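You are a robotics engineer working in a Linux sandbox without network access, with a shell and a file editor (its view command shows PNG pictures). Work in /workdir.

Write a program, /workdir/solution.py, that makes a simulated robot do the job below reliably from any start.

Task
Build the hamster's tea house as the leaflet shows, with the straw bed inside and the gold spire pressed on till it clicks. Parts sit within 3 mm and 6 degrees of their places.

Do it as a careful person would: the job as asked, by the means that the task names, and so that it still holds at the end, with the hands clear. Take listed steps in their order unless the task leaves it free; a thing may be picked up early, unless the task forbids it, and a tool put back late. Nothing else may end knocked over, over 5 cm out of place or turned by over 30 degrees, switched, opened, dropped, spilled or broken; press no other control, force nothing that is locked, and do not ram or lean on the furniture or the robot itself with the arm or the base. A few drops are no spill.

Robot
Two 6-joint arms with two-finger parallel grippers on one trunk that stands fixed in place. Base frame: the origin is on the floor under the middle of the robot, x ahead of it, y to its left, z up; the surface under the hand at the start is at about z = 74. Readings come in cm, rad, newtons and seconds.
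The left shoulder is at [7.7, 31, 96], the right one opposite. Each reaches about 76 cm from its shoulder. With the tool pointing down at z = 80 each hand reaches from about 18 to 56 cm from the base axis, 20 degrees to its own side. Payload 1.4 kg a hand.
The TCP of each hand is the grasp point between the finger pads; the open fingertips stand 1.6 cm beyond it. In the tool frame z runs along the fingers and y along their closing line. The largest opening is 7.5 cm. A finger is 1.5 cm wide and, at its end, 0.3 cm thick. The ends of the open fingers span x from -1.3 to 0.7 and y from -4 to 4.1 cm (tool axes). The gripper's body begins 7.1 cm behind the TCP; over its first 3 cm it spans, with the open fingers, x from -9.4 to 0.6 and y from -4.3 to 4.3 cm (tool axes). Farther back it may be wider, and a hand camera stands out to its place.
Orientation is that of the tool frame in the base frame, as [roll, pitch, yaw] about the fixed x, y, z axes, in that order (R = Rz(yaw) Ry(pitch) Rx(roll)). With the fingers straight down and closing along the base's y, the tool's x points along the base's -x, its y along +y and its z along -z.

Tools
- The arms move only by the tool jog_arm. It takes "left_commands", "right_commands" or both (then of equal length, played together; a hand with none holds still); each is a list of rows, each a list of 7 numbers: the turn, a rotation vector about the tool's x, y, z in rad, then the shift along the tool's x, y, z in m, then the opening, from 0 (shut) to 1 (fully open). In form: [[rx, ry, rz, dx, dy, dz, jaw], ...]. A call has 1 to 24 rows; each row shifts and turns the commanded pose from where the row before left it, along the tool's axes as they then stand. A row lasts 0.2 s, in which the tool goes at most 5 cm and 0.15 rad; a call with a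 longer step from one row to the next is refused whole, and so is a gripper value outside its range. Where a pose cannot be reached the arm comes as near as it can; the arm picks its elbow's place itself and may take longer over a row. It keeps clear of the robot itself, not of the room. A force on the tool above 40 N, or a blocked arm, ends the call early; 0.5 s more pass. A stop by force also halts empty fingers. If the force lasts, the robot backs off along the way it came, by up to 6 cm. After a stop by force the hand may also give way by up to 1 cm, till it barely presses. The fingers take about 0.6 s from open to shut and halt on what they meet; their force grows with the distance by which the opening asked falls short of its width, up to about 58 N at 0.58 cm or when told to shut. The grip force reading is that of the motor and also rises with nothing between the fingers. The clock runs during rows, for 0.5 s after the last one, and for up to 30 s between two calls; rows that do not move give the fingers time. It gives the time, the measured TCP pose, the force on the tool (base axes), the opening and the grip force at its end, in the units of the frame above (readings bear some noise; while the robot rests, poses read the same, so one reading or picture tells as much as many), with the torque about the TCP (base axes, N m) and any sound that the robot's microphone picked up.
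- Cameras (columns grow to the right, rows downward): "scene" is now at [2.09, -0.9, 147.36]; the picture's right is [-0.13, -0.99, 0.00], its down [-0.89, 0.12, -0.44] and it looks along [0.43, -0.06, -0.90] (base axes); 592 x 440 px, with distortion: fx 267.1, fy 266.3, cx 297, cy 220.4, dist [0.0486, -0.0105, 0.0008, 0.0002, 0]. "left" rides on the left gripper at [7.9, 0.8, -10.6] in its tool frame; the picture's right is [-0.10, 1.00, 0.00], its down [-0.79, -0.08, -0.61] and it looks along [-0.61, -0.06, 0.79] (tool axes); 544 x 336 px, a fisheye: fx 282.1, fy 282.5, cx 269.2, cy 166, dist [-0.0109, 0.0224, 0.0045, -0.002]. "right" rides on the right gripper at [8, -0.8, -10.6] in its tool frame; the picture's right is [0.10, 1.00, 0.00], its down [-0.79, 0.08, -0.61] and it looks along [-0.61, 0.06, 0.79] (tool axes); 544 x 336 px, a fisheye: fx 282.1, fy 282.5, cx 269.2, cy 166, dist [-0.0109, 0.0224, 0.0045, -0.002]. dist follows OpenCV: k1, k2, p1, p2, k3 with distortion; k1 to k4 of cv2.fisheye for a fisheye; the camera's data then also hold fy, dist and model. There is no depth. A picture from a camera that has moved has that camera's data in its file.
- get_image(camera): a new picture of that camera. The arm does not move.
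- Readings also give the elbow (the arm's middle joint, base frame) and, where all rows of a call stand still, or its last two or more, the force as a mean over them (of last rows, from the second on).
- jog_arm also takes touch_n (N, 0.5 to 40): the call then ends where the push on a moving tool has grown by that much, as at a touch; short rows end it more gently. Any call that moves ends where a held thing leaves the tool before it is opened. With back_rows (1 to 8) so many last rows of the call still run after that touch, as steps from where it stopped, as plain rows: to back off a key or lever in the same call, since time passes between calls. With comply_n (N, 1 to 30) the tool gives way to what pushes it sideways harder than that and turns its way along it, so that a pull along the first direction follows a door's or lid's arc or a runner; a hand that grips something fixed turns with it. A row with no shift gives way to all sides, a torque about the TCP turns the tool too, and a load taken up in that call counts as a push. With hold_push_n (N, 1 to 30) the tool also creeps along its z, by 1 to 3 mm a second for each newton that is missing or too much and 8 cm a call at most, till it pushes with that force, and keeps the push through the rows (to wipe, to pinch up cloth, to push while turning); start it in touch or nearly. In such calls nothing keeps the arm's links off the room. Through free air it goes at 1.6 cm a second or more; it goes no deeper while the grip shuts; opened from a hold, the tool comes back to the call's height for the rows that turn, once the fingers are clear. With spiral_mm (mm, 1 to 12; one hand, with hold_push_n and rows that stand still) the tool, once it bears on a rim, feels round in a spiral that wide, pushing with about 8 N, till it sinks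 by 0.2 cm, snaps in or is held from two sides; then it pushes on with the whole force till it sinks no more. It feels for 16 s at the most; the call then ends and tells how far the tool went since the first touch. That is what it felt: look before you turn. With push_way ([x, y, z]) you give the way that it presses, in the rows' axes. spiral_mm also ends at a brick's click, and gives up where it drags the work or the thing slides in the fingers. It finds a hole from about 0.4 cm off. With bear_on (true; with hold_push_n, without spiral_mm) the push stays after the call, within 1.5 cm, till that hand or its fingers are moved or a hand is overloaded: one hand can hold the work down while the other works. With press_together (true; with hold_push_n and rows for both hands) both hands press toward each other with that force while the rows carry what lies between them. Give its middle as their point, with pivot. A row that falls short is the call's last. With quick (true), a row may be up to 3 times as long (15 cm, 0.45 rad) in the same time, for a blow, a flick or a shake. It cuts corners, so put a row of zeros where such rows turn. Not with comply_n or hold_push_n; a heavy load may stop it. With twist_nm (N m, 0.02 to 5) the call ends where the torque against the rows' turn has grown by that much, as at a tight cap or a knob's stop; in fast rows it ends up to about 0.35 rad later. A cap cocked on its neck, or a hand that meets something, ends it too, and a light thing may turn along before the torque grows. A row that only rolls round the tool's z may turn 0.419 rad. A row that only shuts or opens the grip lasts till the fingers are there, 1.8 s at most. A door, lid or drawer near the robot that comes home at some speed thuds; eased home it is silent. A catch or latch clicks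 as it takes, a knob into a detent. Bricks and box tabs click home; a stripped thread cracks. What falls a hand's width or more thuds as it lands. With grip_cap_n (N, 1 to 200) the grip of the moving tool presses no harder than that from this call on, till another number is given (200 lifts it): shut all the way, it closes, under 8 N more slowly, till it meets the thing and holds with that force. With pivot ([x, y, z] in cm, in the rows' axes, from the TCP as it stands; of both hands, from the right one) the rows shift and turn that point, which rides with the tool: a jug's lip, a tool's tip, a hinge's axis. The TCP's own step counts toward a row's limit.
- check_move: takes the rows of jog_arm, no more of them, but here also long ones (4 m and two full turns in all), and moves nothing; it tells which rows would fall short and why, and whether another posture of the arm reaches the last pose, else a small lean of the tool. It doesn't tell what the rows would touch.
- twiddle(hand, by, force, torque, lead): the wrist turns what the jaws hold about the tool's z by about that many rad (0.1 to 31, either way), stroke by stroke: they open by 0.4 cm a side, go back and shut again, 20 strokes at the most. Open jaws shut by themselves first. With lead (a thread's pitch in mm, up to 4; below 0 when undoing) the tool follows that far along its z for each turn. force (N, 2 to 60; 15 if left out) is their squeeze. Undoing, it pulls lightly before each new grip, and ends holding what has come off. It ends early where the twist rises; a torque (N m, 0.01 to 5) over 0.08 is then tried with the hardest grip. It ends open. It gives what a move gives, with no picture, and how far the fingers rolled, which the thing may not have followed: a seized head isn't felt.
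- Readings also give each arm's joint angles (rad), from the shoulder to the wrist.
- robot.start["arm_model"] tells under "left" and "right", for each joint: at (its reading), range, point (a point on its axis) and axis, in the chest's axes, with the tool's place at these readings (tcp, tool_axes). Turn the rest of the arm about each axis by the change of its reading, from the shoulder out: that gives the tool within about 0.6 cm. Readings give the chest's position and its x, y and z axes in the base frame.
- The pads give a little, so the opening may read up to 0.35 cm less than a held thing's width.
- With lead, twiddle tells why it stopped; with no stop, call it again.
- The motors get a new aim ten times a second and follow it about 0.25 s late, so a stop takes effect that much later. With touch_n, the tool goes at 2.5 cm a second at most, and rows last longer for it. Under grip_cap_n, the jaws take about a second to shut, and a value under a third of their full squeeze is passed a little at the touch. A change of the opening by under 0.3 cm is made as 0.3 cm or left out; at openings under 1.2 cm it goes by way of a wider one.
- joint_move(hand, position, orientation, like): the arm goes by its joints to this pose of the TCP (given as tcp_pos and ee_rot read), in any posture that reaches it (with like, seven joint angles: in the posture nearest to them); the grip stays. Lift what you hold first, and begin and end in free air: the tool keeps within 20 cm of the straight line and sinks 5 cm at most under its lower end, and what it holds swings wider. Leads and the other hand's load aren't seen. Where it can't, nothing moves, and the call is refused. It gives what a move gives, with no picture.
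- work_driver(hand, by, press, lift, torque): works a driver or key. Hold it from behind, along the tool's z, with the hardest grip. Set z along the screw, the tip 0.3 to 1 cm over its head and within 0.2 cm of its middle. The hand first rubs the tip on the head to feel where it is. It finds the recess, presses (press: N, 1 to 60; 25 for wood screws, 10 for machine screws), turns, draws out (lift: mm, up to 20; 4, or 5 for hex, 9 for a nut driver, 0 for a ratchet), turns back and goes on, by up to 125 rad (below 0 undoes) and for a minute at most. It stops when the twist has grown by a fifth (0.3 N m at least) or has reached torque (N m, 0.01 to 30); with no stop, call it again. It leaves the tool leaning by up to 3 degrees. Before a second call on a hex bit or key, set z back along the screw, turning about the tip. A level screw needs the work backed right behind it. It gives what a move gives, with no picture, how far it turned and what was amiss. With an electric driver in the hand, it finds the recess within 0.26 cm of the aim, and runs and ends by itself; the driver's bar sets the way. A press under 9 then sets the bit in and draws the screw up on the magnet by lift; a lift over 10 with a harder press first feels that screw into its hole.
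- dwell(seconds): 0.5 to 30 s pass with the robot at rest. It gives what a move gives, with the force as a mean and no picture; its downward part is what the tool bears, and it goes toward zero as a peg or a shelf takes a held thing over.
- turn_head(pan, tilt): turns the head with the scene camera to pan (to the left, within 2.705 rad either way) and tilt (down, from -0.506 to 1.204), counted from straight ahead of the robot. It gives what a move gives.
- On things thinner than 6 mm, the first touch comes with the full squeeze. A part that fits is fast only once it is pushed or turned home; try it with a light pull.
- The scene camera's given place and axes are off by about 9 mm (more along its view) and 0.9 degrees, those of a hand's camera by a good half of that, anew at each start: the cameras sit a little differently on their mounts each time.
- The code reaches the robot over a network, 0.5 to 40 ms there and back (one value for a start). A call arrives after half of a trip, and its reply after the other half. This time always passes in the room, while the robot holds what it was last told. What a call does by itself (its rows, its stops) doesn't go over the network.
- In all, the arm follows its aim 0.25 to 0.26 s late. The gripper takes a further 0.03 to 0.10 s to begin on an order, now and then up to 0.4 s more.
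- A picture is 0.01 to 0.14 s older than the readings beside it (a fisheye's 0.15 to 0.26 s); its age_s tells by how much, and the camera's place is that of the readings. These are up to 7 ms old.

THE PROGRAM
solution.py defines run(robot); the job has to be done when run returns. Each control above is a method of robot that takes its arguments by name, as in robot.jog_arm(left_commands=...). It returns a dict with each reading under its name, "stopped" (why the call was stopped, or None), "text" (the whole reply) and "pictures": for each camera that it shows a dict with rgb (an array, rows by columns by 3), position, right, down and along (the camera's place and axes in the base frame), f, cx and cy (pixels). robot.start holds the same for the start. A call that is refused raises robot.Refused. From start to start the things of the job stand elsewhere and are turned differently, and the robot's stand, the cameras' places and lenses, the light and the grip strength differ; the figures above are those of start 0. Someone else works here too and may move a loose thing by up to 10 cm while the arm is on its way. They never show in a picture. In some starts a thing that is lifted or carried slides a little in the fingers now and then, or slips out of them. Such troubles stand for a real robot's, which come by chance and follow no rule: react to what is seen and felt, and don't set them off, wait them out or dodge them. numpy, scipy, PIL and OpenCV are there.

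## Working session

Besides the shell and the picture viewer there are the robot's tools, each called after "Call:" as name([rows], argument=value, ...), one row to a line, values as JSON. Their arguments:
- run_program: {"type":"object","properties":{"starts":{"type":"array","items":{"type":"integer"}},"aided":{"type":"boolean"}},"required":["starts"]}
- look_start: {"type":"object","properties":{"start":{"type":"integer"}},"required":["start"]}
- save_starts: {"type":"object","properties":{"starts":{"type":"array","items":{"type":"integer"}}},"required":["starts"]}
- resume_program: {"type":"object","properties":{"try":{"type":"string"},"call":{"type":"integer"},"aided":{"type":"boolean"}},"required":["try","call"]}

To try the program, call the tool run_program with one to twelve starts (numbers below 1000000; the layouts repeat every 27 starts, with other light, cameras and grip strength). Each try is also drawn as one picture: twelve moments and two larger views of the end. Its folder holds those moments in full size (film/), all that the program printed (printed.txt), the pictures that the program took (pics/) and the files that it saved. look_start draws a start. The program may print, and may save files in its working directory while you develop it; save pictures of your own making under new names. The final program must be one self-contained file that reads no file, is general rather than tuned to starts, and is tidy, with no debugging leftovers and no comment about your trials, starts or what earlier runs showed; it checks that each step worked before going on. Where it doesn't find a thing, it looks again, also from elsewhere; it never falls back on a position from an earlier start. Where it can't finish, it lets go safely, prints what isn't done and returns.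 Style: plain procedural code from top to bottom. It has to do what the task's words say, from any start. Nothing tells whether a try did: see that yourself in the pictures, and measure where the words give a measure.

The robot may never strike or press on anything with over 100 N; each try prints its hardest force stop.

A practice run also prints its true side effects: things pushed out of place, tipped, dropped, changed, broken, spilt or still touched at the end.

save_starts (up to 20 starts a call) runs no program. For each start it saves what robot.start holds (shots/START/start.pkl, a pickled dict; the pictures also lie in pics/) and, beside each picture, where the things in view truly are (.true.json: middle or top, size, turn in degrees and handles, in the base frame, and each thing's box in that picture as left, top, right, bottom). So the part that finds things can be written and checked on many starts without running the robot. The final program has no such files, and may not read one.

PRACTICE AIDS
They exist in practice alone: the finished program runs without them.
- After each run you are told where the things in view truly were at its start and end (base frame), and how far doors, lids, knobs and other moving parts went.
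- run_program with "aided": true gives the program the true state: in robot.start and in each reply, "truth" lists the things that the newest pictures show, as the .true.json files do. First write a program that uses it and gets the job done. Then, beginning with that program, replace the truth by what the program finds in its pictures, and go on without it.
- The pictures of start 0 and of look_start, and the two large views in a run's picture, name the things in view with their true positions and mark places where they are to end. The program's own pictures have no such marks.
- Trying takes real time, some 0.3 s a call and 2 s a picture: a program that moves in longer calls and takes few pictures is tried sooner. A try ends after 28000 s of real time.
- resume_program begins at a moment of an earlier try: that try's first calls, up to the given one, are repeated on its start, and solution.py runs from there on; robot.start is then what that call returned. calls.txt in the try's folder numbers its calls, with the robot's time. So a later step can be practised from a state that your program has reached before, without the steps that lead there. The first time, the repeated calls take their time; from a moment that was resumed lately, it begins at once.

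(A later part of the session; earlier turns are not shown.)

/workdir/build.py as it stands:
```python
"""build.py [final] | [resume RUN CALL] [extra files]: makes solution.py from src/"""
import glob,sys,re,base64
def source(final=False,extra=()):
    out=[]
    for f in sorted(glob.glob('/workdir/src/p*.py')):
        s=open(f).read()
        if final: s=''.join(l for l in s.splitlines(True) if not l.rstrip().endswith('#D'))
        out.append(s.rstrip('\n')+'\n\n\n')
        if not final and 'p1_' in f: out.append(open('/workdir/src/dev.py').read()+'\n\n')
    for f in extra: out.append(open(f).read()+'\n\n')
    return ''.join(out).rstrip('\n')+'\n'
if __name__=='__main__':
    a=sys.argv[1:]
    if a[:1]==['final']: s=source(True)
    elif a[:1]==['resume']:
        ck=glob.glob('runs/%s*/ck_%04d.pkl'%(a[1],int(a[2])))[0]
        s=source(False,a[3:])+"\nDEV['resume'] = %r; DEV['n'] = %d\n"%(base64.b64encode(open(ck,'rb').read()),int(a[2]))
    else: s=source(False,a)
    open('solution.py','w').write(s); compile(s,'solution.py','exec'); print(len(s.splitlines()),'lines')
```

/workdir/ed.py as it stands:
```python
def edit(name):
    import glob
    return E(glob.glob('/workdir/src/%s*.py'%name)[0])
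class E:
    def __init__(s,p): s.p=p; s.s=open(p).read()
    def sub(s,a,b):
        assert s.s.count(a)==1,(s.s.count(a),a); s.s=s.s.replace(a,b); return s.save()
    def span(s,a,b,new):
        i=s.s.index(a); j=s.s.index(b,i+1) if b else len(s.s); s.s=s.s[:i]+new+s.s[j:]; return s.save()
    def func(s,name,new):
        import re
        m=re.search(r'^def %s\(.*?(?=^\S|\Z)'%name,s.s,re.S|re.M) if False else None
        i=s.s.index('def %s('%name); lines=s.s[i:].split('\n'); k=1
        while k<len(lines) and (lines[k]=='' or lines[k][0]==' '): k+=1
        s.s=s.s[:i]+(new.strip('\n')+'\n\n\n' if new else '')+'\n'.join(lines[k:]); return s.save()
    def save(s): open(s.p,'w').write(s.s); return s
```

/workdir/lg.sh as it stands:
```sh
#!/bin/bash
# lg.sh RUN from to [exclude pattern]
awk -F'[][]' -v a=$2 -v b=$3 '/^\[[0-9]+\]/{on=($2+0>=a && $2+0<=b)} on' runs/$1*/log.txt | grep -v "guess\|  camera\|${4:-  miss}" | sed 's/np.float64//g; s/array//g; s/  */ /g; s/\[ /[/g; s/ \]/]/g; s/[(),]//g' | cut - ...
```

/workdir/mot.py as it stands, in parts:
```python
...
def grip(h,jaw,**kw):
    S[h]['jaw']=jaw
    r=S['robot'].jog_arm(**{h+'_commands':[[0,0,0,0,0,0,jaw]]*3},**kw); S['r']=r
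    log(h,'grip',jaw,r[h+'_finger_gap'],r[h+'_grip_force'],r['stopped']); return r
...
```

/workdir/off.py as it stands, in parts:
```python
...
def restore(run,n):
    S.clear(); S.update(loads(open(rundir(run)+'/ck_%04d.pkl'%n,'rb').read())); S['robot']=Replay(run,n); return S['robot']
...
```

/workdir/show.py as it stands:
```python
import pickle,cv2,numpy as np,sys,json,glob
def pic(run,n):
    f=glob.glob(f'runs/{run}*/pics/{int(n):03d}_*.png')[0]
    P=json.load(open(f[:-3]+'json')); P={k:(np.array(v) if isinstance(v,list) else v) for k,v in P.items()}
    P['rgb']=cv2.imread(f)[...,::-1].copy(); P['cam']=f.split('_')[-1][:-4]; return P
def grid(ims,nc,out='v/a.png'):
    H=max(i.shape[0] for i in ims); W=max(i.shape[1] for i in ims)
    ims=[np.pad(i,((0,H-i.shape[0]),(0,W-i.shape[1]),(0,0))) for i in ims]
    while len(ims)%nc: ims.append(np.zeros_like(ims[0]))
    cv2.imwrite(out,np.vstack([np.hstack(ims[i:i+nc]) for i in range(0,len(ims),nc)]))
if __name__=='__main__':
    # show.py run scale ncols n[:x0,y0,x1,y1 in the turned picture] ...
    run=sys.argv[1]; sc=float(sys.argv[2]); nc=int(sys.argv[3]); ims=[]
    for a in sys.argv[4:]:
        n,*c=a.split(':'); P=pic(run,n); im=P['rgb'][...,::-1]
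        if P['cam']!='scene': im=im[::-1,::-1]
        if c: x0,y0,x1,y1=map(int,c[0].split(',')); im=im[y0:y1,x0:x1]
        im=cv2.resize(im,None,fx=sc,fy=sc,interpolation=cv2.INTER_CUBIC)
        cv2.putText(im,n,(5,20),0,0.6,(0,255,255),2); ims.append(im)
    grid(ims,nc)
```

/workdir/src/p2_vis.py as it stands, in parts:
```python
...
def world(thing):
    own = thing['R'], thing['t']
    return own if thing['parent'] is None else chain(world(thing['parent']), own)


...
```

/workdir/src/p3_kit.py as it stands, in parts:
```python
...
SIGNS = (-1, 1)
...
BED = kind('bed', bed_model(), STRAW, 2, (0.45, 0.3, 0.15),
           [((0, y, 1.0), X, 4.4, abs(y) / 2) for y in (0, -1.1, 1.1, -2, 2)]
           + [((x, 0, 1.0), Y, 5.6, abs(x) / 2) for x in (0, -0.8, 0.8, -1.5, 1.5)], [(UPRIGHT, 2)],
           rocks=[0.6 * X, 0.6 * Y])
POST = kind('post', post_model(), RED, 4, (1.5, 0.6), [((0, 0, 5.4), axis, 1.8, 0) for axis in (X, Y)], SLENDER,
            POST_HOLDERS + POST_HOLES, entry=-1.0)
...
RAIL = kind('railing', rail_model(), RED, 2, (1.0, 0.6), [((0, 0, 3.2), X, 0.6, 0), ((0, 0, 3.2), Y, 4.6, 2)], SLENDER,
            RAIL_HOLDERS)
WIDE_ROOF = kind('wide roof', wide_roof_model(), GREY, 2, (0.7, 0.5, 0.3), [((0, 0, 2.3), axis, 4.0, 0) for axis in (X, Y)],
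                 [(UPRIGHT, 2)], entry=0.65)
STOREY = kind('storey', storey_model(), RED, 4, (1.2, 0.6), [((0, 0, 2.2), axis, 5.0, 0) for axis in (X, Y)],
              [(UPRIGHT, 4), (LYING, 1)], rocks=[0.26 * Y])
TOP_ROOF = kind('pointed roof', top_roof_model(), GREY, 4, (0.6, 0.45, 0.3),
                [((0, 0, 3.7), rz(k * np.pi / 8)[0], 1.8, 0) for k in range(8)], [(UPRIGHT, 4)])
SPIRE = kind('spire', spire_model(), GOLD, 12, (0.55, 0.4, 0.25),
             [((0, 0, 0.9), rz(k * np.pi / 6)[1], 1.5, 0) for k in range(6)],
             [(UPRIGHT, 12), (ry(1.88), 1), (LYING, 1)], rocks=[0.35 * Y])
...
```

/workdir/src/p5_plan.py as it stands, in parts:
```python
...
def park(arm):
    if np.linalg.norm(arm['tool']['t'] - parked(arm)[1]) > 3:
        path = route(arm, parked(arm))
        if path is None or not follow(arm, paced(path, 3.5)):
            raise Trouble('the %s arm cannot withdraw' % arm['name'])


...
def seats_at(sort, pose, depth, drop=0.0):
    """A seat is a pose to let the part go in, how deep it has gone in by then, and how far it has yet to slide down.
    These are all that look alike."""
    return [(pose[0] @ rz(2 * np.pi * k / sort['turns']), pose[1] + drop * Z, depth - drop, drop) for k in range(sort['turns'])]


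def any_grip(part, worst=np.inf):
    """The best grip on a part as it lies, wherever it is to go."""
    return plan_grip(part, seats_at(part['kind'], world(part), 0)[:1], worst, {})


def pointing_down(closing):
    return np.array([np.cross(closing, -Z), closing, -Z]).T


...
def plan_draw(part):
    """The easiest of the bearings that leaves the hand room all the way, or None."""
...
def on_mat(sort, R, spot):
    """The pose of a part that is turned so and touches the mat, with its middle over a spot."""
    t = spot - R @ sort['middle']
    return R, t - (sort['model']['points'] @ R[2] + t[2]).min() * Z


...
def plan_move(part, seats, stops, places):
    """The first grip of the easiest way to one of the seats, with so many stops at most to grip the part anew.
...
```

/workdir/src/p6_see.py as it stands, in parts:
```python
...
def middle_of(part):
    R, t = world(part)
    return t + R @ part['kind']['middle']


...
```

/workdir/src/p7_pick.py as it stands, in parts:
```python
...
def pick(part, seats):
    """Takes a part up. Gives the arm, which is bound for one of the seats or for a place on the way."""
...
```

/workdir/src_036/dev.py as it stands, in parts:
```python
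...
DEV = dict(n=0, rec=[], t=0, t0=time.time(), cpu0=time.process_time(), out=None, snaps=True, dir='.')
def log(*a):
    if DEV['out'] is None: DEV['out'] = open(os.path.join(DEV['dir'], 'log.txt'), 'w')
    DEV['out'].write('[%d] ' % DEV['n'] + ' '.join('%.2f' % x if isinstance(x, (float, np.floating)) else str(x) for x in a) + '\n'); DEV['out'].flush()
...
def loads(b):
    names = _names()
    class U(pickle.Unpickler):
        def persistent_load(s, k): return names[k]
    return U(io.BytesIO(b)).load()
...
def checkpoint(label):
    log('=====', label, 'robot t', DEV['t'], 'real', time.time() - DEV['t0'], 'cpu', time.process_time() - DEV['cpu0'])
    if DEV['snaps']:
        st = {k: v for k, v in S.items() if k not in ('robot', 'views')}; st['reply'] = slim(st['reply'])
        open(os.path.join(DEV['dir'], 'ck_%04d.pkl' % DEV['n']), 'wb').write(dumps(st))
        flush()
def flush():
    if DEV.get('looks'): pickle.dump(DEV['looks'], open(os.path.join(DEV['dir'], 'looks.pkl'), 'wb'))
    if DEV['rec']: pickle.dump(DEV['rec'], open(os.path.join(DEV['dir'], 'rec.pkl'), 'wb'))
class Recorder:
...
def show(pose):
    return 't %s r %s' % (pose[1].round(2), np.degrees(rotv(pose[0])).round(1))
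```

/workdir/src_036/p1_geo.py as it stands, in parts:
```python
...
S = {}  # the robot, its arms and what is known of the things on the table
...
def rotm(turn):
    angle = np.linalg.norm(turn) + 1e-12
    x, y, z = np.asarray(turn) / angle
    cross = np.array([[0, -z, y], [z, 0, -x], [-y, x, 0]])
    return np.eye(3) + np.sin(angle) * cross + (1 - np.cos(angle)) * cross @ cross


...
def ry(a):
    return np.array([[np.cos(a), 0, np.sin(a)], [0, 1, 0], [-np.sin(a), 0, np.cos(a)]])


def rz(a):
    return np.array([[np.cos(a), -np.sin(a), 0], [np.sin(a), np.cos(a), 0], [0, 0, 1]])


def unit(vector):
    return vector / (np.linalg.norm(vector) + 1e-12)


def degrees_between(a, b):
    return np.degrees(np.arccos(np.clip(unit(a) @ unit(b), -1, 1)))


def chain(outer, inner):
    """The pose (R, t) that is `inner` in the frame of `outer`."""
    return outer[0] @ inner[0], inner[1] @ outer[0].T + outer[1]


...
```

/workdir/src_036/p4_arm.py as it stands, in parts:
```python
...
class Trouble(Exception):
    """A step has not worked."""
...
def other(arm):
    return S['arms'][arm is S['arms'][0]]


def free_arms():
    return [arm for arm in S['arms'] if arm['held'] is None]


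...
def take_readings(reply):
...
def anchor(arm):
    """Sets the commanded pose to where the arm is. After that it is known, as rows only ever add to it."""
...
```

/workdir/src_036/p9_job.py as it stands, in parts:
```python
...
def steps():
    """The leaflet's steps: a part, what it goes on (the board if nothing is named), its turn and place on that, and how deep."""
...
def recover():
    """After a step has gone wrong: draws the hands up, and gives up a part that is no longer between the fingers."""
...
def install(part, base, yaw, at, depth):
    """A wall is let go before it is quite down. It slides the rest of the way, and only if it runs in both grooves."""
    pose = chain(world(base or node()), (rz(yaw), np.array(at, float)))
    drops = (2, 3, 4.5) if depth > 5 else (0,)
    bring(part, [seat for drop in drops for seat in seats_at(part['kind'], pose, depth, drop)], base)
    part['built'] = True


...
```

```bash
cd /workdir && for d in runs/0[23]*; do [ -f $d/log.txt ] || continue; if grep -q astride $d/log.txt && awk '/step 0 bed/{f=1} /step 1 post/{f=0} f&&/astride/{x=1} END{exit !x}' $d/log.txt; then echo == $d; awk '/step 0 bed/{f=1} /step 1 post/{f=0} f' $d/log.txt | grep -E "astride|\] find bed|\] plan|TROUBLE" | cut -c1-150 | head -14; fi; done 2>/dev/null | head -90
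```

```text
== runs/024_start60
[40] find bed 0.52 t [-15.25  32.15  -0.1 ] r [-14.5 -25.5  58.8]
[45] find bed 0.78 t [-15.16  32.34  -0.08] r [-10.2 -28.9  40.2]
[45] plan left 6.92 open 0.70 lean 0.00 t [-13.66  32.37   2.6 ] r [127.3 127.3   0. ] to t [-15.16  32.34  -0.08] r [-10.2 -28.9  40.2] ()
[50] find bed 0.86 t [-15.18  32.31  -0.2 ] r [ -9.7 -27.5  39.7]
[67] astride [ 0.19 -0.12 -0.25 -0.01 -0.03 -0.01] [0.1, -1.1, 2.0]
[97] find bed 0.83 t [-15.09  32.31  -0.16] r [-12.4 -28.8  41.1]
[99] find bed 0.53 t [-15.16  32.28  -0.09] r [-14.5 -25.4  59.1]
[104] find bed 0.78 t [-15.12  32.42  -0.07] r [ -7.9 -28.1  39.7]
[104] plan left 7.06 open 0.70 lean 0.00 t [-13.63  32.54   2.6 ] r [-127.3 -127.3    0. ] to t [-15.12  32.42  -0.07] r [ -7.9 -28.1  39.7] ()
[109] find bed 0.84 t [-15.12  32.38  -0.16] r [ -9.9 -28.1  39.6]
[127] astride [ 0.13 -0.13 -0.12 -0.01 -0.03 -0.  ] [1.3, -0.8, 1.5]
[157] find bed 0.85 t [-15.43  32.32  -0.37] r [-11.1 -25.1  43.2]
[159] find bed 0.48 t [-15.67  32.11  -0.2 ] r [-12.3 -22.1  59.5]
[164] find bed 0.75 t [-15.44  32.43  -0.22] r [-10.2 -25.8  42.8]
== runs/027_start60
[40] find bed 0.53 t [-15.29  32.    -0.13] r [-14.5 -25.6  59.4]
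[45] find bed 0.78 t [-15.17  32.34  -0.14] r [ -9.7 -28.   40.1]
[45] plan left 11.48 open 0.40 lean 25.78 t [-17.08  29.06   0.69] r [-113.  -113.    25.9] to t [-15.17  32.34  -0.14] r [ -9.7 -28.   40.1] ()
[50] find bed 0.85 t [-15.17  32.29  -0.17] r [-10.5 -27.6  40.2]
[62] astride [ 0.05 -0.01  0.02  0.   -0.01 -0.01] [0.3, 0.4, -0.5]
[92] find bed 0.79 t [-14.74  34.12  -0.08] r [ 0.2 -0.9 61.2]
[94] find bed 0.52 t [-15.17  33.36  -0.08] r [ 0.2 -1.  60.3]
[99] find bed 0.77 t [-14.82  34.14  -0.  ] r [-0.2 -0.2 61.1]
[99] plan right 1.02 open 2.56 lean 30.00 t [-8.2  31.38  6.5 ] r [-110.4  110.4   29.6] to t [-8.2 33.5  0. ] r [0. 0. 0.] (1.0, 0.0)
[128] plan left 7.84 open 7.50 lean 22.47 t [-13.84  35.93   2.29] r [  81.3 -137.8   16.5] to t [1.5 0.  1.2] r [  0.   0. 180.] (0.3, 0)
[133] find bed 0.84 t [-14.75  34.11  -0.07] r [-0.3  0.2 61.1]
== runs/027_start87
[37] find bed 0.53 t [-15.45  32.28  -0.14] r [-11.  -27.2  47.8]
[42] find bed 0.74 t [-15.19  32.32  -0.2 ] r [-12.  -24.7  39.7]
[42] plan left 11.43 open 0.40 lean 25.78 t [-17.19  29.07   0.78] r [-113.  -113.    25.9] to t [-15.19  32.32  -0.2 ] r [-12.  -24.7  39.7] ()
[47] find bed 0.77 t [-15.21  32.24  -0.27] r [-12.3 -27.1  40.9]
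[58] astride [ 0.11 -0.08 -0.    0.01  0.01 -0.  ] [1.5, -0.4, -1.6]
[90] find bed 0.81 t [-14.9   34.22  -0.04] r [ 0.2 -0.5 60.7]
[92] find bed 0.46 t [-15.29  33.48  -0.05] r [ 0.2 -0.5 60.2]
[97] find bed 0.73 t [-14.84  34.17  -0.01] r [ 0.2  0.1 61. ]
[97] plan right 1.17 open 2.56 lean 30.00 t [-8.2  31.38  6.5 ] r [-110.4  110.4   29.6] to t [-8.2 33.5  0. ] r [0. 0. 0.] (1.0, 0.0)
[117] plan left 8.05 open 7.50 lean 29.99 t [-13.76  36.09   2.21] r [  77.6 -131.6   20.6] to t [1.5 0.  1.2] r [  0.   0. 180.] (0.3, 0)
[122] find bed 0.78 t [-14.92  34.18  -0.  ] r [-0.  -0.1 60.8]
== runs/028_start114
[38] find bed 0.52 t [-16.02  32.06  -0.21] r [ -9.7 -23.   40.7]
[43] find bed 0.76 t [-15.22  32.44  -0.23] r [ -1.6 -25.8  39.6]
[43] plan left 11.75 open 0.40 lean 25.78 t [-17.24  29.25   0.57] r [-113.  -113.    25.9] to t [-15.22  32.44  -0.23] r [ -1.6 -25.8  39.6] ()
[48] find bed 0.85 t [-15.15  32.27  -0.16] r [-10.7 -27.9  40.4]
[48] plan left 11.55 open 0.40 lean 25.78 t [-17.05  28.98   0.7 ] r [-113.  -113.    25.9] to t [-15.15  32.27  -0.16] r [-10.7 -27.9  40.4] ()
[63] astride [ 0.12 -0.07  0.    0.    0.   -0.01] [0.5, -2.5, -0.9]
[96] find bed 0.80 t [-14.54  34.49  -0.13] r [ 0.5 -0.9 56.6]
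[98] find bed 0.44 t [-15.    33.77  -0.13] r [ 0.5 -0.9 56.7]
[103] find bed 0.75 t [-14.6   34.52  -0.01] r [-0.3 -0.2 56.8]
[103] plan right 1.20 open 2.56 lean 30.00 t [-8.2  31.38  6.5 ] r [-110.4  110.4   29.6] to t [-8.2 33.5  0. ] r [0. 0. 0.] (1.0, 0.0)
[122] plan left 6.95 open 7.50 lean 22.51 t [-13.49  36.23   2.28] r [  75.8 -140.5   15.5] to t [1.5 0.  1.2] r [  0.   0. 180.] (0.3, 0)
[127] find bed 0.81 t [-14.54  34.48  -0.12] r [-0.1  0.1 56.7]
== runs/030_start87
[32] find bed 0.55 t [-15.65  32.47  -0.1 ] r [ -6.2 -25.   32.3]
[37] find bed 0.73 t [-15.23  32.36  -0.16] r [ -7.7 -23.4  40. ]
[37] plan left 11.55 open 0.40 lean 25.78 t [-17.25  29.13   0.81] r [-113.  -113.    25.9] to t [-15.23  32.36  -0.16] r [ -7.7 -23.4  40. ] ()
[42] find bed 0.78 t [-15.21  32.21  -0.33] r [-10.4 -26.5  39.9]
[54] astride [ 0.04 -0.04 -0.03 -0.01 -0.02  0.  ] [-0.6, -0.4, -1.5]
[83] find bed 0.86 t [-14.77  33.9   -0.02] r [-0.3 -2.  60.5]
[85] find bed 0.50 t [-15.17  33.18  -0.03] r [-0.3 -2.1 59.8]
[90] find bed 0.77 t [-14.68  33.85  -0.03] r [-0.2 -1.9 60.3]
[90] plan right 0.98 open 2.56 lean 30.00 t [-8.2  31.38  6.5 ] r [-110.4  110.4   29.6] to t [-8.2 33.5  0. ] r [0. 0. 0.] (1.0, 0.0)
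[108] plan left 8.39 open 7.50 lean 28.54 t [-14.    35.12   2.22] r [  77.3 -133.8   21. ] to t [1.5 0.  1.2] r [  0.   0. 180.] (0.3, 0)
[113] find bed 0.84 t [-14.79  33.9   -0.02] r [-0.2 -1.8 60.4]
== runs/031_start141
[40] find bed 0.52 t [-15.74  31.93  -0.37] r [-12.4 -22.4  61.2]
[45] find bed 0.76 t [-15.13  32.29  -0.45] r [-12.8 -27.3  40.2]
[45] plan left 11.80 open 0.40 lean 20.05 t [-17.06  36.35   0.29] r [  99.3 -129.5  -17.6] to t [-15.13  32.29  -0.45] r [-12.8 -27.3  40.2] ()
[50] find bed 0.93 t [-15.14  32.37  -0.24] r [-10.  -27.4  40.1]
[60] astride [ 0.1   0.02  0.02 -0.01 -0.01  0.  ] [-0.4, -0.3, -2.7]
[90] find bed 0.83 t [-14.21  30.17   0.04] r [  3.6 -16.4  32.3]
[92] find bed 0.56 t [-15.07  29.33  -0.04] r [ -8.2 -18.3  35.6]
[97] find bed 0.73 t [-14.42  29.94  -0.04] r [-0.   0.4 32.5]
[97] plan right 5.23 open 5.20 lean 22.59 t [-13.04  27.81   2.25] r [-146.3   80.4   29.5] to t [1.5 0.  1.2] r [0. 0. 0.] (0.3, 0)
[104] find bed 0.82 t [-14.5   30.07  -0.03] r [ 1.1  0.5 32.2]
== runs/031_start87
[40] find bed 0.58 t [-15.32  31.89  -0.13] r [ -5.6 -23.8  32.2]
[45] find bed 0.79 t [-15.21  32.36  -0.01] r [ -8.3 -26.7  39.9]
[45] plan left 11.49 open 0.40 lean 25.78 t [-17.17  29.11   0.85] r [-113.  -113.    25.9] to t [-15.21  32.36  -0.01] r [ -8.3 -26.7  39.9] ()
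[50] find bed 0.81 t [-15.2   32.21  -0.3 ] r [-10.5 -26.6  39.9]
[64] astride [ 0.04 -0.02  0.02 -0.01 -0.02 -0.  ] [0.1, -0.6, 0.2]
[96] find bed 0.76 t [-15.    34.12  -0.12] r [-16.1 -26.9  57.9]
[98] find bed 0.55 t [-15.02  34.7   -0.09] r [-17.8 -26.8  55. ]
[103] find bed 0.69 t [-15.05  34.14  -0.06] r [-17.3 -26.2  57.6]
[103] plan left 16.53 open 0.40 lean 28.65 t [-17.83  37.2    0.31] r [  94.7 -123.4  -24.2] to t [-15.05  34.14  -0.06] r [-17.3 -26.2  57.6] ()
[108] find bed 0.88 t [-15.    34.15  -0.05] r [-14.8 -27.2  58. ]
[118] astride [ 0.02 -0.03 -0.    0.   -0.01 -0.01] [-0.7, 0.3, 0.6]
[149] find bed 0.82 t [-13.77  32.81  -0.01] r [-0.  -0.1 51.8]
[151] find bed 0.55 t [-14.35  32.13  -0.01] r [-0.  -0.1 50.9]
[156] find bed 0.77 t [-13.72  32.78  -0.02] r [ 0.2 -0.  51.7]
```

```bash
cd /workdir && cat > p276e.py <<'EOF'
exec(open('ps.py').read())
restore('035_start276',44)
la,ra=S['arms']; part=S['parts']['bed'][0]; arm=la
G=plan_draw.__globals__
for pose0 in [(rotm(np.radians([-10.,-27.7,40.])),np.array([-15.16,32.33,-.11])),(rotm(np.radians([-18.,-25.8,67.5])),np.array([-15.15,34.6,-.21]))]:
  part['R'],part['t']=pose0; R,t=pose0
  uphill = unit(R[:, 2] * [-1, -1, 0])
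  turns = [ry(lean) @ pointing_down(rz(k * np.pi / 12)[0]) for k in range(24) for lean in np.arange(0, 0.6, 0.05)]
  for side in [2.2 * s * R[:, 0] for s in SIGNS] + [2.8 * s * R[:, 1] for s in SIGNS]:
    inward = unit(side * [-1, -1, 0])
    if inward@uphill<.3: continue
    for off in (-1,-.5,0,.6):
      for run_up in (1.4,1.7,2.0):
        lat=unit(uphill - (inward @ uphill) * inward)
        tips = t + 0.3 * R[:, 2] + side - run_up * inward + off * lat
        way=inward * (run_up - 0.8 + 1.4 / (inward @ uphill)) + (0.3 - tips[2]) * Z
        G['bearings']=lambda p: [(tips,0.4,turns,way)]
        p=plan_draw(part)
        print(inward,off,run_up,tips,p and (p['arm']['name'],round(p['cost'],1),show(chain(world(part),p['hold']))))
EOF
python3 p276e.py
```

```text
[ 0.71  0.7  -0.  ] -1 1.4 [-18.46  30.62  -0.66] None
[ 0.71  0.7  -0.  ] -1 1.7 [-18.67  30.41  -0.66] None
[ 0.71  0.7  -0.  ] -1 2.0 [-18.89  30.2   -0.66] None
[ 0.71  0.7  -0.  ] -0.5 1.4 [-18.11  30.26  -0.66] None
[ 0.71  0.7  -0.  ] -0.5 1.7 [-18.32  30.05  -0.66] None
[ 0.71  0.7  -0.  ] -0.5 2.0 [-18.53  29.84  -0.66] None
[ 0.71  0.7  -0.  ] 0 1.4 [-17.76  29.91  -0.66] None
[ 0.71  0.7  -0.  ] 0 1.7 [-17.97  29.7   -0.66] None
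[ 0.71  0.7  -0.  ] 0 2.0 [-18.18  29.49  -0.66] ('left', np.float64(13.6), 't [-17.44  29.49   0.7 ] r [-111.2 -111.2   28.4]')
[ 0.71  0.7  -0.  ] 0.6 1.4 [-17.33  29.48  -0.66] None
[ 0.71  0.7  -0.  ] 0.6 1.7 [-17.55  29.27  -0.66] None
[ 0.71  0.7  -0.  ] 0.6 2.0 [-17.76  29.06  -0.66] ('left', np.float64(11.5), 't [-17.09  29.06   0.74] r [-113.  -113.    25.9]')
[ 0.6 -0.8 -0. ] -1 1.4 [-18.56  34.96  -0.72] None
[ 0.6 -0.8 -0. ] -1 1.7 [-18.74  35.2   -0.72] ('left', np.float64(16.7), 't [-17.99  35.2    0.64] r [  94.7 -123.4  -24.2]')
[ 0.6 -0.8 -0. ] -1 2.0 [-18.92  35.44  -0.72] ('left', np.float64(16.9), 't [-18.18  35.44   0.64] r [  94.7 -123.4  -24.2]')
[ 0.6 -0.8 -0. ] -0.5 1.4 [-18.16  35.26  -0.72] None
[ 0.6 -0.8 -0. ] -0.5 1.7 [-18.34  35.5   -0.72] ('left', np.float64(14.9), 't [-17.66  35.5    0.68] r [  96.2 -125.4  -22. ]')
[ 0.6 -0.8 -0. ] -0.5 2.0 [-18.52  35.74  -0.72] ('left', np.float64(16.5), 't [-17.78  35.74   0.64] r [  94.7 -123.4  -24.2]')
[ 0.6 -0.8 -0. ] 0 1.4 [-17.76  35.56  -0.72] None
[ 0.6 -0.8 -0. ] 0 1.7 [-17.94  35.8   -0.72] ('left', np.float64(13.3), 't [-17.34  35.8    0.71] r [  97.8 -127.4  -19.8]')
[ 0.6 -0.8 -0. ] 0 2.0 [-18.12  36.04  -0.72] ('left', np.float64(14.7), 't [-17.45  36.04   0.68] r [  96.2 -125.4  -22. ]')
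[ 0.6 -0.8 -0. ] 0.6 1.4 [-17.28  35.93  -0.72] None
[ 0.6 -0.8 -0. ] 0.6 1.7 [-17.46  36.16  -0.72] None
[ 0.6 -0.8 -0. ] 0.6 2.0 [-17.64  36.4   -0.72] ('left', np.float64(13.0), 't [-17.04  36.4    0.71] r [  97.8 -127.4  -19.8]')
[ 0.32  0.95 -0.  ] -1 1.4 [-17.37  31.53  -0.33] None
[ 0.32  0.95 -0.  ] -1 1.7 [-17.47  31.25  -0.33] None
[ 0.32  0.95 -0.  ] -1 2.0 [-17.56  30.96  -0.33] None
[ 0.32  0.95 -0.  ] -0.5 1.4 [-16.9   31.37  -0.33] None
[ 0.32  0.95 -0.  ] -0.5 1.7 [-16.99  31.09  -0.33] None
[ 0.32  0.95 -0.  ] -0.5 2.0 [-17.09  30.8   -0.33] None
[ 0.32  0.95 -0.  ] 0 1.4 [-16.42  31.22  -0.33] None
[ 0.32  0.95 -0.  ] 0 1.7 [-16.52  30.93  -0.33] None
[ 0.32  0.95 -0.  ] 0 2.0 [-16.61  30.65  -0.33] None
[ 0.32  0.95 -0.  ] 0.6 1.4 [-15.85  31.03  -0.33] None
[ 0.32  0.95 -0.  ] 0.6 1.7 [-15.95  30.74  -0.33] None
[ 0.32  0.95 -0.  ] 0.6 2.0 [-16.04  30.46  -0.33] None
[ 0.92 -0.4  -0.  ] -1 1.4 [-19.26  35.24  -1.25] None
[ 0.92 -0.4  -0.  ] -1 1.7 [-19.53  35.36  -1.25] None
[ 0.92 -0.4  -0.  ] -1 2.0 [-19.81  35.48  -1.25] None
[ 0.92 -0.4  -0.  ] -0.5 1.4 [-19.05  35.7   -1.25] None
[ 0.92 -0.4  -0.  ] -0.5 1.7 [-19.33  35.82  -1.25] None
[ 0.92 -0.4  -0.  ] -0.5 2.0 [-19.6   35.94  -1.25] None
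[ 0.92 -0.4  -0.  ] 0 1.4 [-18.85  36.16  -1.25] None
[ 0.92 -0.4  -0.  ] 0 1.7 [-19.13  36.28  -1.25] None
[ 0.92 -0.4  -0.  ] 0 2.0 [-19.4   36.4   -1.25] None
[ 0.92 -0.4  -0.  ] 0.6 1.4 [-18.61  36.71  -1.25] None
[ 0.92 -0.4  -0.  ] 0.6 1.7 [-18.89  36.83  -1.25] None
[ 0.92 -0.4  -0.  ] 0.6 2.0 [-19.16  36.95  -1.25] None
```

```bash
cd /workdir && cat > m3.py <<'EOF'
from ed import edit
e=edit('p5')
e.span("        for side in [2.2 * s * R[:, 0] for s in SIGNS] + [2.8","    return found","""        sides = [2.2 * s * R[:, 0] for s in SIGNS] + [2.8 * s * R[:, 1] for s in SIGNS]
        for aside, side in [(aside, side) for aside in (-0.5, 0, 0.6) for side in sides]:  # pushed low down, it turns uphill
            inward = unit(side * [-1, -1, 0])
            for run_up in (1.7, 2.0) if inward @ uphill > 0.45 else ():
                tips = t + 0.3 * R[:, 2] + side - run_up * inward + aside * unit(uphill - (inward @ uphill) * inward)
                found.append((tips, 0.4, turns, inward * (run_up - 0.8 + 1.4 / (inward @ uphill)) + (0.3 - tips[2]) * Z))
""")
EOF
python3 m3.py; cat > x2.py <<'EOF'
def run(robot):
    robot = Recorder(robot); cv2.setNumThreads(1)
    try:
        S.update(loads(base64.b64decode(DEV['resume']))); S['robot'] = robot; take_readings(robot.start)
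        for p in S['things'][2:]:
            p['kind'] = {k['name']: k for k in (BED, POST, RAIL, WIDE_ROOF, STOREY, TOP_ROOF, SPIRE)}.get(p['kind']['name'], p['kind'])
        checkpoint('go')
        install(*steps()[0])
        for arm in S['arms']: park(arm)
    except Exception: log(traceback.format_exc()); print(traceback.format_exc()[-400:])
    checkpoint('end'); flush()
EOF
python3 build.py resume 035_start276 44 x2.py
```

```text
2273 lines
```

Call:
resume_program(try="035_start276", call=44)

```text
start 276: the program ran to its end; ended at 372 s after 167 calls; force stops 0; side effects: house side0 is still touched; picture: runs/039_start276/film.png
truly, at the start (base frame, cm): straw bed block middle [21.8, 23.3, 76.1], turned 127.0 degrees; grooved corner post middle [49.1, 9.0, 80.3], turned -90.0 degrees; grooved corner post middle [49.1, 14.8, 80.3], turned -90.0 degrees; grooved corner post middle [49.1, 20.6, 80.3], turned -90.0 degrees; grooved corner post middle [49.1, 26.4, 80.3], turned -90.0 degrees; paper-paned wall middle [42.5, 21.0, 79.2], turned -90.0 degrees; round-window wall middle [29.1, 13.5, 79.2], turned -90.0 degrees; round-window wall middle [29.1, 24.5, 79.2], turned -90.0 degrees; doorway wall middle [36.5, 12.5, 79.2], turned -90.0 degrees; wide lower roof middle [43.5, -29.0, 77.1], turned -90.0 degrees; red upper storey middle [43.1, -45.0, 77.5], turned -48.0 degrees; pointed top roof middle [26.5, -22.9, 78.2], turned 10.0 degrees; veranda railing middle [34.8, -41.5, 77.5], turned -90.0 degrees; veranda railing middle [29.3, -41.5, 77.5], turned -90.0 degrees; gold roof spire middle [53.8, -33.6, 74.6], turned -144.0 degrees; tea house floor middle [37.3, -9.0, 76.4], turned -90.0 degrees
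truly, at the end (base frame, cm): straw bed block middle [23.0, 21.6, 76.3], turned 129.0 degrees; grooved corner post middle [49.1, 9.0, 80.3], turned -90.0 degrees; grooved corner post middle [49.1, 14.8, 80.3], turned -90.0 degrees; grooved corner post middle [49.1, 20.6, 80.3], turned -90.0 degrees; grooved corner post middle [49.1, 26.4, 80.3], turned -90.0 degrees; paper-paned wall middle [42.5, 21.0, 79.2], turned -90.0 degrees; round-window wall middle [26.4, 44.4, 97.6], turned -1.0 degrees; round-window wall middle [29.1, 24.5, 79.2], turned -90.0 degrees; doorway wall middle [36.5, 12.5, 79.2], turned -90.0 degrees; wide lower roof middle [43.5, -29.0, 77.1], turned -90.0 degrees; red upper storey middle [43.1, -45.0, 77.5], turned -48.0 degrees; pointed top roof middle [26.5, -22.9, 78.2], turned 10.0 degrees; veranda railing middle [34.8, -41.5, 77.5], turned -90.0 degrees; veranda railing middle [29.3, -41.5, 77.5], turned -90.0 degrees; gold roof spire middle [53.8, -33.6, 74.6], turned -144.0 degrees; tea house floor middle [37.3, -9.0, 76.4], turned -90.0 degrees
^^^^^^^^^^^^^^^^^^^^^^^^^^^^^^^^^^^^^^^^^^^^^^^^^^^^^^^^^^^^^^^^^^^^^^^^^^^^^^^^^^^^^
  File "solution.py", line 2164, in bring
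    arm = pick(part, seats)
  File "solution.py", line 1791, in pick
    plan = approach(part, seats)
  File "solution.py", line 1729, in approach
    raise Trouble('there is no way to grip the ' + part['kind']['name'])
<run_path>.Trouble: there is no way to grip the bed
```

```bash
cd /workdir && ./lg.sh 039_start276 44 230 'miss \|widen\|follow\|look' | cut -c1-200 | head -70; grep ===== runs/039_start276/log.txt
```

```text
[44] ===== go robot t 0 real 39.84 cpu 0.25
[48] find bed 0.53 t [-15.41 32.58 -0.04] r [-10.1 -28.8 40.]
[53] find bed 0.82 t [-15.17 32.36 -0.] r [-9.4 -28.9 40.2]
[53] plan left 14.82 open 0.40 lean 25.78 t [-17.68 35.53 0.78] r [96.2 -125.4 -22.] to t [-15.17 32.36 -0.] r [-9.4 -28.9 40.2] 
[58] part bed 0.92 [0.07 0.06 -0.2 -0.12 1.21 0.17] t [-15.11 32.43 -0.21] r [-9.1 -27.7 40.4]
[58] find bed 0.93 t [-15.11 32.42 -0.23] r [-9.2 -27.4 40.4]
[61] part bed 0.88 [0. -0.01 -0.01 -0.82 0.47 -0.58] t [-15.12 32.4 -0.24] r [-10. -26.6 40.]
[75] astride [0.05 -0.01 0.02 -0.01 -0. 0.] [0.2 -0.1 -0.7]
[77] drawn [-0.02 0.17 0. 0. -0. -0.] [-0.6 -1.0 0.5]
[82] drawn [-0.19 0.55 -0.22 0.03 0.01 0.02] [0.4 0.2 -0.5]
[87] drawn [-0.62 0.88 -0.39 0.06 0.03 0.02] [-0.1 0.5 -0.5]
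[92] drawn [-0.75 1.47 -0.57 0.14 0.1 0.] [2.0 0.3 0.1]
[97] drawn [-1.17 1.98 -0.88 0.18 0.13 0.02] [1.5 0.0 -1.1]
[102] drawn [-1.29 2.61 -1.12 0.23 0.14 0.03] [0.4 0.5 -0.1]
[107] part bed 0.71 [-0.24 0.14 -0.38 9.32 9.2 0.75] t [-14.02 30.76 -0.01] r [2.3 -20.9 38.9]
[107] find bed 0.84 t [-14.08 30.79 -0.16] r [5.7 -17.2 38.9]
[109] find bed 0.56 t [-14.09 30.79 -0.15] r [6. -16.8 40.1]
[114] find bed 0.79 t [-14.15 30.59 -0.17] r [3.4 -7.2 39.1]
[114] plan left -0.20 open 2.56 lean 7.50 t [-8.2 22.55 6.55] r [123.4 123.4 -8.1] to t [-8.2 22.5 0.] r [0. 0. 0.] 1.0 0.0
[119] part wall 0.92 [0.01 0.03 -0. 0.09 -0.1 -0.03] t [-8.19 22.53 -0.] r [0.1 -0.1 -0.]
[122] part wall 0.94 [0.01 0.01 0. 0.01 0.02 -0.] t [-8.18 22.53 -0.] r [0.1 -0.1 -0.]
[130] gap 0.35 force 31.80
[132] plan right 6.41 open 5.20 lean 24.47 t [-13.34 29.11 2.08] r [-66.9 -146. -24.] to t [1.5 0. 1.2] r [0. 0. 180.] 0.3 0
[138] part bed 0.79 [-0.03 0.05 -0.07 -2.69 2.79 -0.] t [-14.21 30.61 -0.25] r [1.8 -3.6 39.2]
[138] find bed 0.84 t [-14.36 30.57 0.02] r [-1.2 0.9 38.9]
[138] TROUBLE there is no way to grip the bed
[142] find bed 0.50 t [-14.35 30.56 0.02] r [-1.2 0.9 39.6]
[148] find bed 0.85 t [-14.33 30.54 0.04] r [-0. 0.9 39.4]
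[148] TROUBLE there is no way to grip the bed
[153] find bed 0.49 t [-14.37 30.56 0.04] r [0. 0.9 40.]
[159] find bed 0.85 t [-14.33 30.54 0.05] r [0.4 0.7 39.1]
[159] TROUBLE there is no way to grip the bed
[163] find bed 0.50 t [-14.37 30.56 0.05] r [0.4 0.7 40.2]
[169] find bed 0.88 t [-14.32 30.54 0.04] r [0.4 0.6 39.2]
[169] TROUBLE there is no way to grip the bed
[174] find bed 0.50 t [-14.38 30.56 0.04] r [0.4 0.5 40.1]
[180] find bed 0.88 t [-14.33 30.57 0.02] r [0.5 0.5 39.2]
[180] TROUBLE there is no way to grip the bed
[184] find bed 0.51 t [-14.37 30.56 0.03] r [0.5 0.4 40.1]
[190] find bed 0.88 t [-14.33 30.57 0.03] r [0.5 0.2 39.4]
[190] TROUBLE there is no way to grip the bed
[195] find bed 0.50 t [-14.37 30.56 0.03] r [0.6 0.2 40.1]
[201] find bed 0.89 t [-14.33 30.59 0.01] r [0.7 0.3 39.1]
[201] TROUBLE there is no way to grip the bed
[205] find bed 0.51 t [-14.36 30.57 0.01] r [0.7 0.3 40.2]
[211] find bed 0.88 t [-14.35 30.6 0.] r [0.7 0.1 39.3]
[211] TROUBLE there is no way to grip the bed
[211] Traceback most recent call last:
 File "solution.py" line 2268 in run
 install*steps[0]
 ~~~~~~~^^^^^^^^^^^^^
 File "solution.py" line 2226 in install
 bringpart [seat for drop in drops for seat in seats_atpart['kind'] pose depth drop] base
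 ~~~~~^^^^^^^^^^^^^^^^^^^^^^^^^^^^^^^^^^^^^^^^^^^^^^^^^^^^^^^^^^^^^^^^^^^^^^^^^^^^^^^^^^^^^^^^^^^^
 File "solution.py" line 2164 in bring
 arm = pickpart seats
 File "solution.py" line 1791 in pick
 plan = approachpart seats
 File "solution.py" line 1729 in approach
 raise Trouble'there is no way to grip the ' + part['kind']['name']
<run_path>.Trouble: there is no way to grip the bed

[211] ===== end robot t 371.50 real 446.55 cpu 37.84
[44] ===== go robot t 0 real 39.84 cpu 0.25
[211] ===== end robot t 371.50 real 446.55 cpu 37.84
```

```bash
cd /workdir && cat > m3.py <<'EOF'
from ed import edit
e=edit('p7')
e.func('lift_neighbour','''
def lift_neighbour(part, seats):
    """Where a part in its holder is in the way of a loose part, one hand holds it aside. Gives the other hand's grip."""
    waiting, ways = [thing for thing in S['things'][2:] if thing['fixed'] and not thing['built']], []
    for neighbour in waiting if not part['fixed'] and len(free_arms()) == 2 else ():
        home = neighbour['t']
        if np.linalg.norm(home - part['t']) < 14:
            neighbour['t'] = home - 50 * Z
            plan, neighbour['t'] = plan_move(part, seats, 1, []), home
            if plan is not None and any_grip(dict(neighbour, arms=[other(plan['arm'])], **{'for': neighbour})):
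                ways.append((plan, neighbour))
    if not ways:
        return None
    plan, neighbour = min(ways, key=lambda way: way[0]['cost'])
    neighbour.update(arms=[other(plan['arm'])], holder=seats_at(neighbour['kind'], world(neighbour), 1.0))
    try:
        park(pick(neighbour, neighbour['holder']))
    finally:
        del neighbour['arms']
    return plan
''')
e.sub("def draw_out(",'''def expect_level(part):
    """A part that is left on the mat at a slight tilt will settle upright."""
    up = part['R'][:, 2]
    if up[2] > 0.75:
        level = rotm(unit(np.cross(up, Z)) * np.radians(degrees_between(up, Z))) @ part['R']
        part['R'], part['t'] = on_mat(part['kind'], level, middle_of(part) * [1, 1, 0])


def draw_out(''')
e.sub("""plan['way'], []
""","""plan['way'], []
    expect_level(part)
""")
edit('p8').span("    if part['R'][2, 2] > 0.9:\n","    if not recheck","    expect_level(part)\n")
e=edit('p9')
e.sub("def bring(",'''def put_back(part):
    """Returns to its holder what has been held aside for a part."""
    for arm in S['arms']:
        if arm['held'] is not None and arm['held'] is not part:
            bring(arm['held'], arm['held']['holder'])


def bring(''')
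e.sub("""            if arm is None:
                arm = pick""","""            if arm is None:
                put_back(part)
                arm = pick""")
e.sub("""            part['failures'], aside = [], other(arm)['held']
            if aside is not None:
                bring(aside, aside['holder'])
            if arrived:
                return
""","""            part['failures'] = []
            if arrived:
                break
""")
e.sub("""                raise
    raise Trouble('the %s cannot be brought to its place' % part['kind']['name'])
""","""                raise
    else:
        raise Trouble('the %s cannot be brought to its place' % part['kind']['name'])
    put_back(part)
""")
EOF
python3 m3.py; python3 build.py resume 035_start276 44 x2.py
```

```text
2292 lines
```

Call:
resume_program(try="035_start276", call=44)

```text
start 276: the program ran to its end; ended at 337 s after 180 calls; force stops 0; side effects: none; picture: runs/040_start276/film.png
truly, at the start (base frame, cm): straw bed block middle [21.8, 23.3, 76.1], turned 127.0 degrees; grooved corner post middle [49.1, 9.0, 80.3], turned -90.0 degrees; grooved corner post middle [49.1, 14.8, 80.3], turned -90.0 degrees; grooved corner post middle [49.1, 20.6, 80.3], turned -90.0 degrees; grooved corner post middle [49.1, 26.4, 80.3], turned -90.0 degrees; paper-paned wall middle [42.5, 21.0, 79.2], turned -90.0 degrees; round-window wall middle [29.1, 13.5, 79.2], turned -90.0 degrees; round-window wall middle [29.1, 24.5, 79.2], turned -90.0 degrees; doorway wall middle [36.5, 12.5, 79.2], turned -90.0 degrees; wide lower roof middle [43.5, -29.0, 77.1], turned -90.0 degrees; red upper storey middle [43.1, -45.0, 77.5], turned -48.0 degrees; pointed top roof middle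 [26.5, -22.9, 78.2], turned 10.0 degrees; veranda railing middle [34.8, -41.5, 77.5], turned -90.0 degrees; veranda railing middle [29.3, -41.5, 77.5], turned -90.0 degrees; gold roof spire middle [53.8, -33.6, 74.6], turned -144.0 degrees; tea house floor middle [37.3, -9.0, 76.4], turned -90.0 degrees
truly, at the end (base frame, cm): straw bed block middle [38.8, -8.9, 77.5], turned -90.0 degrees; grooved corner post middle [49.1, 9.0, 80.3], turned -90.0 degrees; grooved corner post middle [49.1, 14.8, 80.3], turned -90.0 degrees; grooved corner post middle [49.1, 20.6, 80.3], turned -90.0 degrees; grooved corner post middle [49.1, 26.4, 80.3], turned -90.0 degrees; paper-paned wall middle [42.5, 21.0, 79.2], turned -90.0 degrees; round-window wall middle [29.1, 13.5, 79.2], turned -90.0 degrees; round-window wall middle [29.1, 24.2, 79.2], turned -89.0 degrees; doorway wall middle [36.5, 12.5, 79.2], turned -90.0 degrees; wide lower roof middle [43.5, -29.0, 77.1], turned -90.0 degrees; red upper storey middle [43.1, -45.0, 77.5], turned -48.0 degrees; pointed top roof middle [26.5, -22.9, 78.2], turned 10.0 degrees; veranda railing middle [34.8, -41.5, 77.5], turned -90.0 degrees; veranda railing middle [29.3, -41.5, 77.5], turned -90.0 degrees; gold roof spire middle [53.8, -33.6, 74.6], turned -144.0 degrees; tea house floor middle [37.3, -9.0, 76.4], turned -90.0 degrees
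```

```bash
cd /workdir && ./lg.sh 040_start276 44 230 'miss \|widen\|follow\|look\|lower' | cut -c1-200 | head -70
```

```text
[44] ===== go robot t 0 real 0.28 cpu 0.23
[48] find bed 0.53 t [-15.4 32.59 -0.04] r [-10.1 -28.8 40.]
[53] find bed 0.80 t [-15.16 32.36 -0.02] r [-9.3 -28.8 40.2]
[53] plan left 14.84 open 0.40 lean 25.78 t [-17.68 35.53 0.77] r [96.2 -125.4 -22.] to t [-15.16 32.36 -0.02] r [-9.3 -28.8 40.2] 
[58] part bed 0.91 [0.07 0.06 -0.19 -0.18 0.9 0.15] t [-15.1 32.43 -0.22] r [-9.1 -27.9 40.4]
[58] find bed 0.93 t [-15.1 32.42 -0.24] r [-9.3 -27.5 40.4]
[61] part bed 0.84 [-0.01 -0.05 -0.01 -0.96 0.79 -0.59] t [-15.12 32.36 -0.25] r [-10.1 -26.3 40.1]
[73] astride [-0.16 -0.04 -0.03 -0.01 0.01 0.] [-0.8 0.2 1.5]
[78] drawn [-0.15 0.19 -0.13 -0. 0.01 -0.] [-1.0 0.0 -0.5]
[83] drawn [-0.21 0.5 -0.17 0.01 0.01 -0.01] [-0.7 0.3 -0.6]
[88] drawn [-0.57 1. -0.44 0.06 0.04 0.02] [0.0 0.5 0.5]
[93] drawn [-0.8 1.43 -0.68 0.14 0.1 0.01] [0.5 0.1 -0.1]
[98] drawn [-1.02 1.99 -0.82 0.17 0.11 -0.01] [-1.0 0.6 -0.1]
[103] drawn [-1.3 2.6 -1.17 0.24 0.14 0.03] [0.3 0.7 0.2]
[108] part bed 0.89 [-0.4 0.06 -0.03 -0.32 0.49 -1.16] t [-14.38 30.55 -0.03] r [-0.1 0.6 39.7]
[108] find bed 0.90 t [-14.38 30.54 -0.05] r [-0.1 0.9 39.7]
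[110] find bed 0.48 t [-14.35 30.57 -0.05] r [-0.1 0.9 40.1]
[115] find bed 0.79 t [-14.32 30.47 -0.08] r [-0. 1.1 39.7]
[115] plan right 1.27 open 2.56 lean 30.00 t [-8.2 31.38 6.5] r [-110.4 110.4 29.6] to t [-8.2 33.5 0.] r [0. 0. 0.] 1.0 0.0
[122] part wall 0.78 [-0.01 0.04 0. -0.06 0.17 -0.02] t [-8.21 33.54 0.] r [-0.1 0.2 -0.]
[125] part wall 0.83 [0. 0.05 -0. -0.02 -0.05 -0.07] t [-8.21 33.59 -0.] r [-0.1 0.1 -0.1]
[140] gap 0.35 force 32.10
[143] plan left 5.53 open 7.50 lean 23.56 t [-12.76 31.75 2.03] r [53.5 -148. 10.7] to t [1.5 0. 1.2] r [0. 0. 180.] 0.3 0
[148] part bed 0.78 [-0.04 0.05 -0.02 0.04 0.03 0.03] t [-14.37 30.53 -0.1] r [0. 1.2 39.7]
[148] find bed 0.78 t [-14.37 30.53 -0.11] r [0.1 1.1 39.7]
[151] part bed 0.76 [0.01 -0. -0.01 0.2 -0. -0.02] t [-14.36 30.53 -0.12] r [0.3 1. 39.7]
[157] gap 5.53 force 16.00
[163] part bed 0.89 [0.04 0.01 -0.01 0.26 0.96 0.16] t [1.64 0.33 3.47] r [0.9 0.3 -179.4]
[163] line up False 0 [-0.05 -0.5 -1.52 -0.72 0.27 -0.61]
[170] part bed 0.88 [-0. 0. 0. 0.03 0.43 0.05] t [1.55 -0.21 2.07] r [0.5 -1.3 -179.9]
[170] line up False 1 [0.04 0.04 -0.12 0.32 0.03 -0.09]
[183] part bed 0.91 [-0.01 -0. 0.02 0.03 -0.2 -0.01] t [1.46 0.08 1.24] r [-0.3 0.2 -179.8]
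[188] part bed 0.87 [-0.04 0.05 -0.11 0.25 -0.96 0.21] t [1.46 0.05 1.09] r [1.5 0.4 -179.8]
[188] placed 0.87 [0.04 -0.05 0.11 -0.25 0.96 -0.21]
[190] part wall 0.92 [-0.01 -0. 0.01 0.06 0.01 0.11] t [-12.55 -35.35 16.53] r [-21.3 21.3 -88.7]
[195] watch None
[197] part wall 0.87 [-0.01 0. 0.02 0.03 0.2 -0.03] t [-8.12 33.72 3.88] r [0.2 -0.8 -0.3]
[197] line up False 0 [-0.01 -0.07 -2.43 0.21 0.59 0.25]
[202] part wall 0.84 [0. -0. 0.01 0.01 0.21 0.02] t [-8.06 33.67 1.56] r [-0.1 -0.1 0.2]
[202] line up False 1 [-0.07 -0.02 -0.11 0.56 -0.09 -0.18]
[217] part wall 0.83 [0. 0. 0. 0.02 -0.06 0.] t [-8.2 33.53 0.16] r [-0.7 0.4 0.3]
[222] part wall 0.91 [-0.01 0.03 -0. 0.41 0.19 0.52] t [-8.21 33.53 -0.] r [0.4 0.2 0.5]
[222] placed 0.91 [0.01 -0.03 0. -0.41 -0.19 -0.52]
[224] ===== end robot t 336.80 real 342.55 cpu 23.64
```

```bash
cd /workdir && tail -3 runs/036_start273/calls.txt; cat runs/036_start273/printed.txt | cut -c1-600; cat runs/036_start273/solution.py; grep ===== runs/035_start273/log.txt
```

```text
396 505.3 s jog_arm
397 505.3 s get_image
398 505.3 s get_image
t: 505.3
left_tcp_pos: [42.96, 30.32, 94.49]
left_ee_rot: [-3.128, 0.232, -1.869]
left_contact_force: [0.0, 0.2, 0.5]
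left_wrist_torque: [0.01, 0.0, -0.04]
left_finger_gap: 0.0
left_grip_force: 2.4
left_joint angles: [-0.023, 0.351, 0.0, 1.531, 1.173, 1.787, 1.237]
left_elbow: [17.12, 30.2, 120.8]
right_tcp_pos: [48.4, -22.77, 93.08]
right_ee_rot: [3.127, 0.913, -1.625]
right_contact_force: [-2.1, -0.4, 1.1]
right_wrist_torque: [-0.02, 0.01, -0.01]
right_finger_gap: 6.83
right_grip_force: 0.0
right_joint angles: [-0.077, 0.628, 0.0, 1.312, 1.251, 0.658, -1.625]
right_elbow: [23.49, -31.3, 117.38]
left joints allow a turn about the tool's z of: [3.491, -0.698]
chest position: [-0.01, -0.0, 96.02]
chest axes: [[1.0, 0.0, 0.0], [0.0, 1.0, 0.0], [0.0, 0.0, 1.0]]
head pan, tilt: [-0.002, 1.051]
heard: thud
stopped in row 6 (left hand): the held thing left the tool; the commanded pose is now the measured one
def run(robot):
    print(robot.start['text'][:1500])
    for c in ('left','scene'):
        robot.get_image(camera=c)
[59] ===== surveyed robot t 104.50 real 96.58 cpu 15.33
[59] ===== step 0 bed robot t 104.50 real 96.88 cpu 15.62
[107] ===== step 1 post robot t 171.80 real 185.83 cpu 23.83
[158] ===== step 2 post robot t 238.50 real 275.38 cpu 29.29
[214] ===== step 3 post robot t 304.20 real 375.90 cpu 36.41
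[264] ===== step 4 post robot t 364.90 real 465.80 cpu 43.37
[309] ===== step 5 wall robot t 422.20 real 551.48 cpu 51.39
[379] ===== step 6 wall robot t 510.40 real 713.02 cpu 60.98
[445] ===== step 7 wall robot t 587.50 real 859.22 cpu 72.29
[505] ===== step 8 wall robot t 665.50 real 1014.32 cpu 81.28
[580] ===== step 9 railing robot t 750.90 real 1166.89 cpu 93.11
[637] ===== step 10 railing robot t 830.20 real 1270.64 cpu 102.24
[698] ===== step 11 wide roof robot t 906.50 real 1390.96 cpu 115.48
[751] ===== step 12 storey robot t 977.10 real 1498.19 cpu 126.52
[807] ===== step 13 pointed roof robot t 1048.80 real 1623.14 cpu 136.94
[854] ===== step 14 spire robot t 1112.50 real 1730.15 cpu 147.17
[958] ===== end robot t 1295.40 real 2035.76 cpu 196.87
```

```bash
cd /workdir && cp runs/035_start273/ck_0379.pkl runs/034_start273/ck_0396.pkl && cat > x3.py <<'EOF'
def run(robot):
    robot = Recorder(robot); cv2.setNumThreads(1)
    try:
        S.update(loads(base64.b64decode(DEV['resume']))); S['robot'] = robot; take_readings(robot.start)
        for arm in S['arms']: anchor(arm)
        part = S['parts']['windows'][1]; arm = S['arms'][0]; arm['jaw'] = 0; S['arms'][1]['jaw'] = 1.0
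        part['fixed'], part['lost'] = False, True
        part['R'], part['t'] = on_mat(part['kind'], part['R'], arm['tool']['t'] * [1, 1, 0])
        recover()
        checkpoint('go')
        install(*steps()[6])
        for arm in S['arms']: park(arm)
    except Exception: log(traceback.format_exc()); print(traceback.format_exc()[-400:])
    checkpoint('end'); flush()
EOF
python3 build.py resume 034_start273 396 x3.py
```

```text
2295 lines
```

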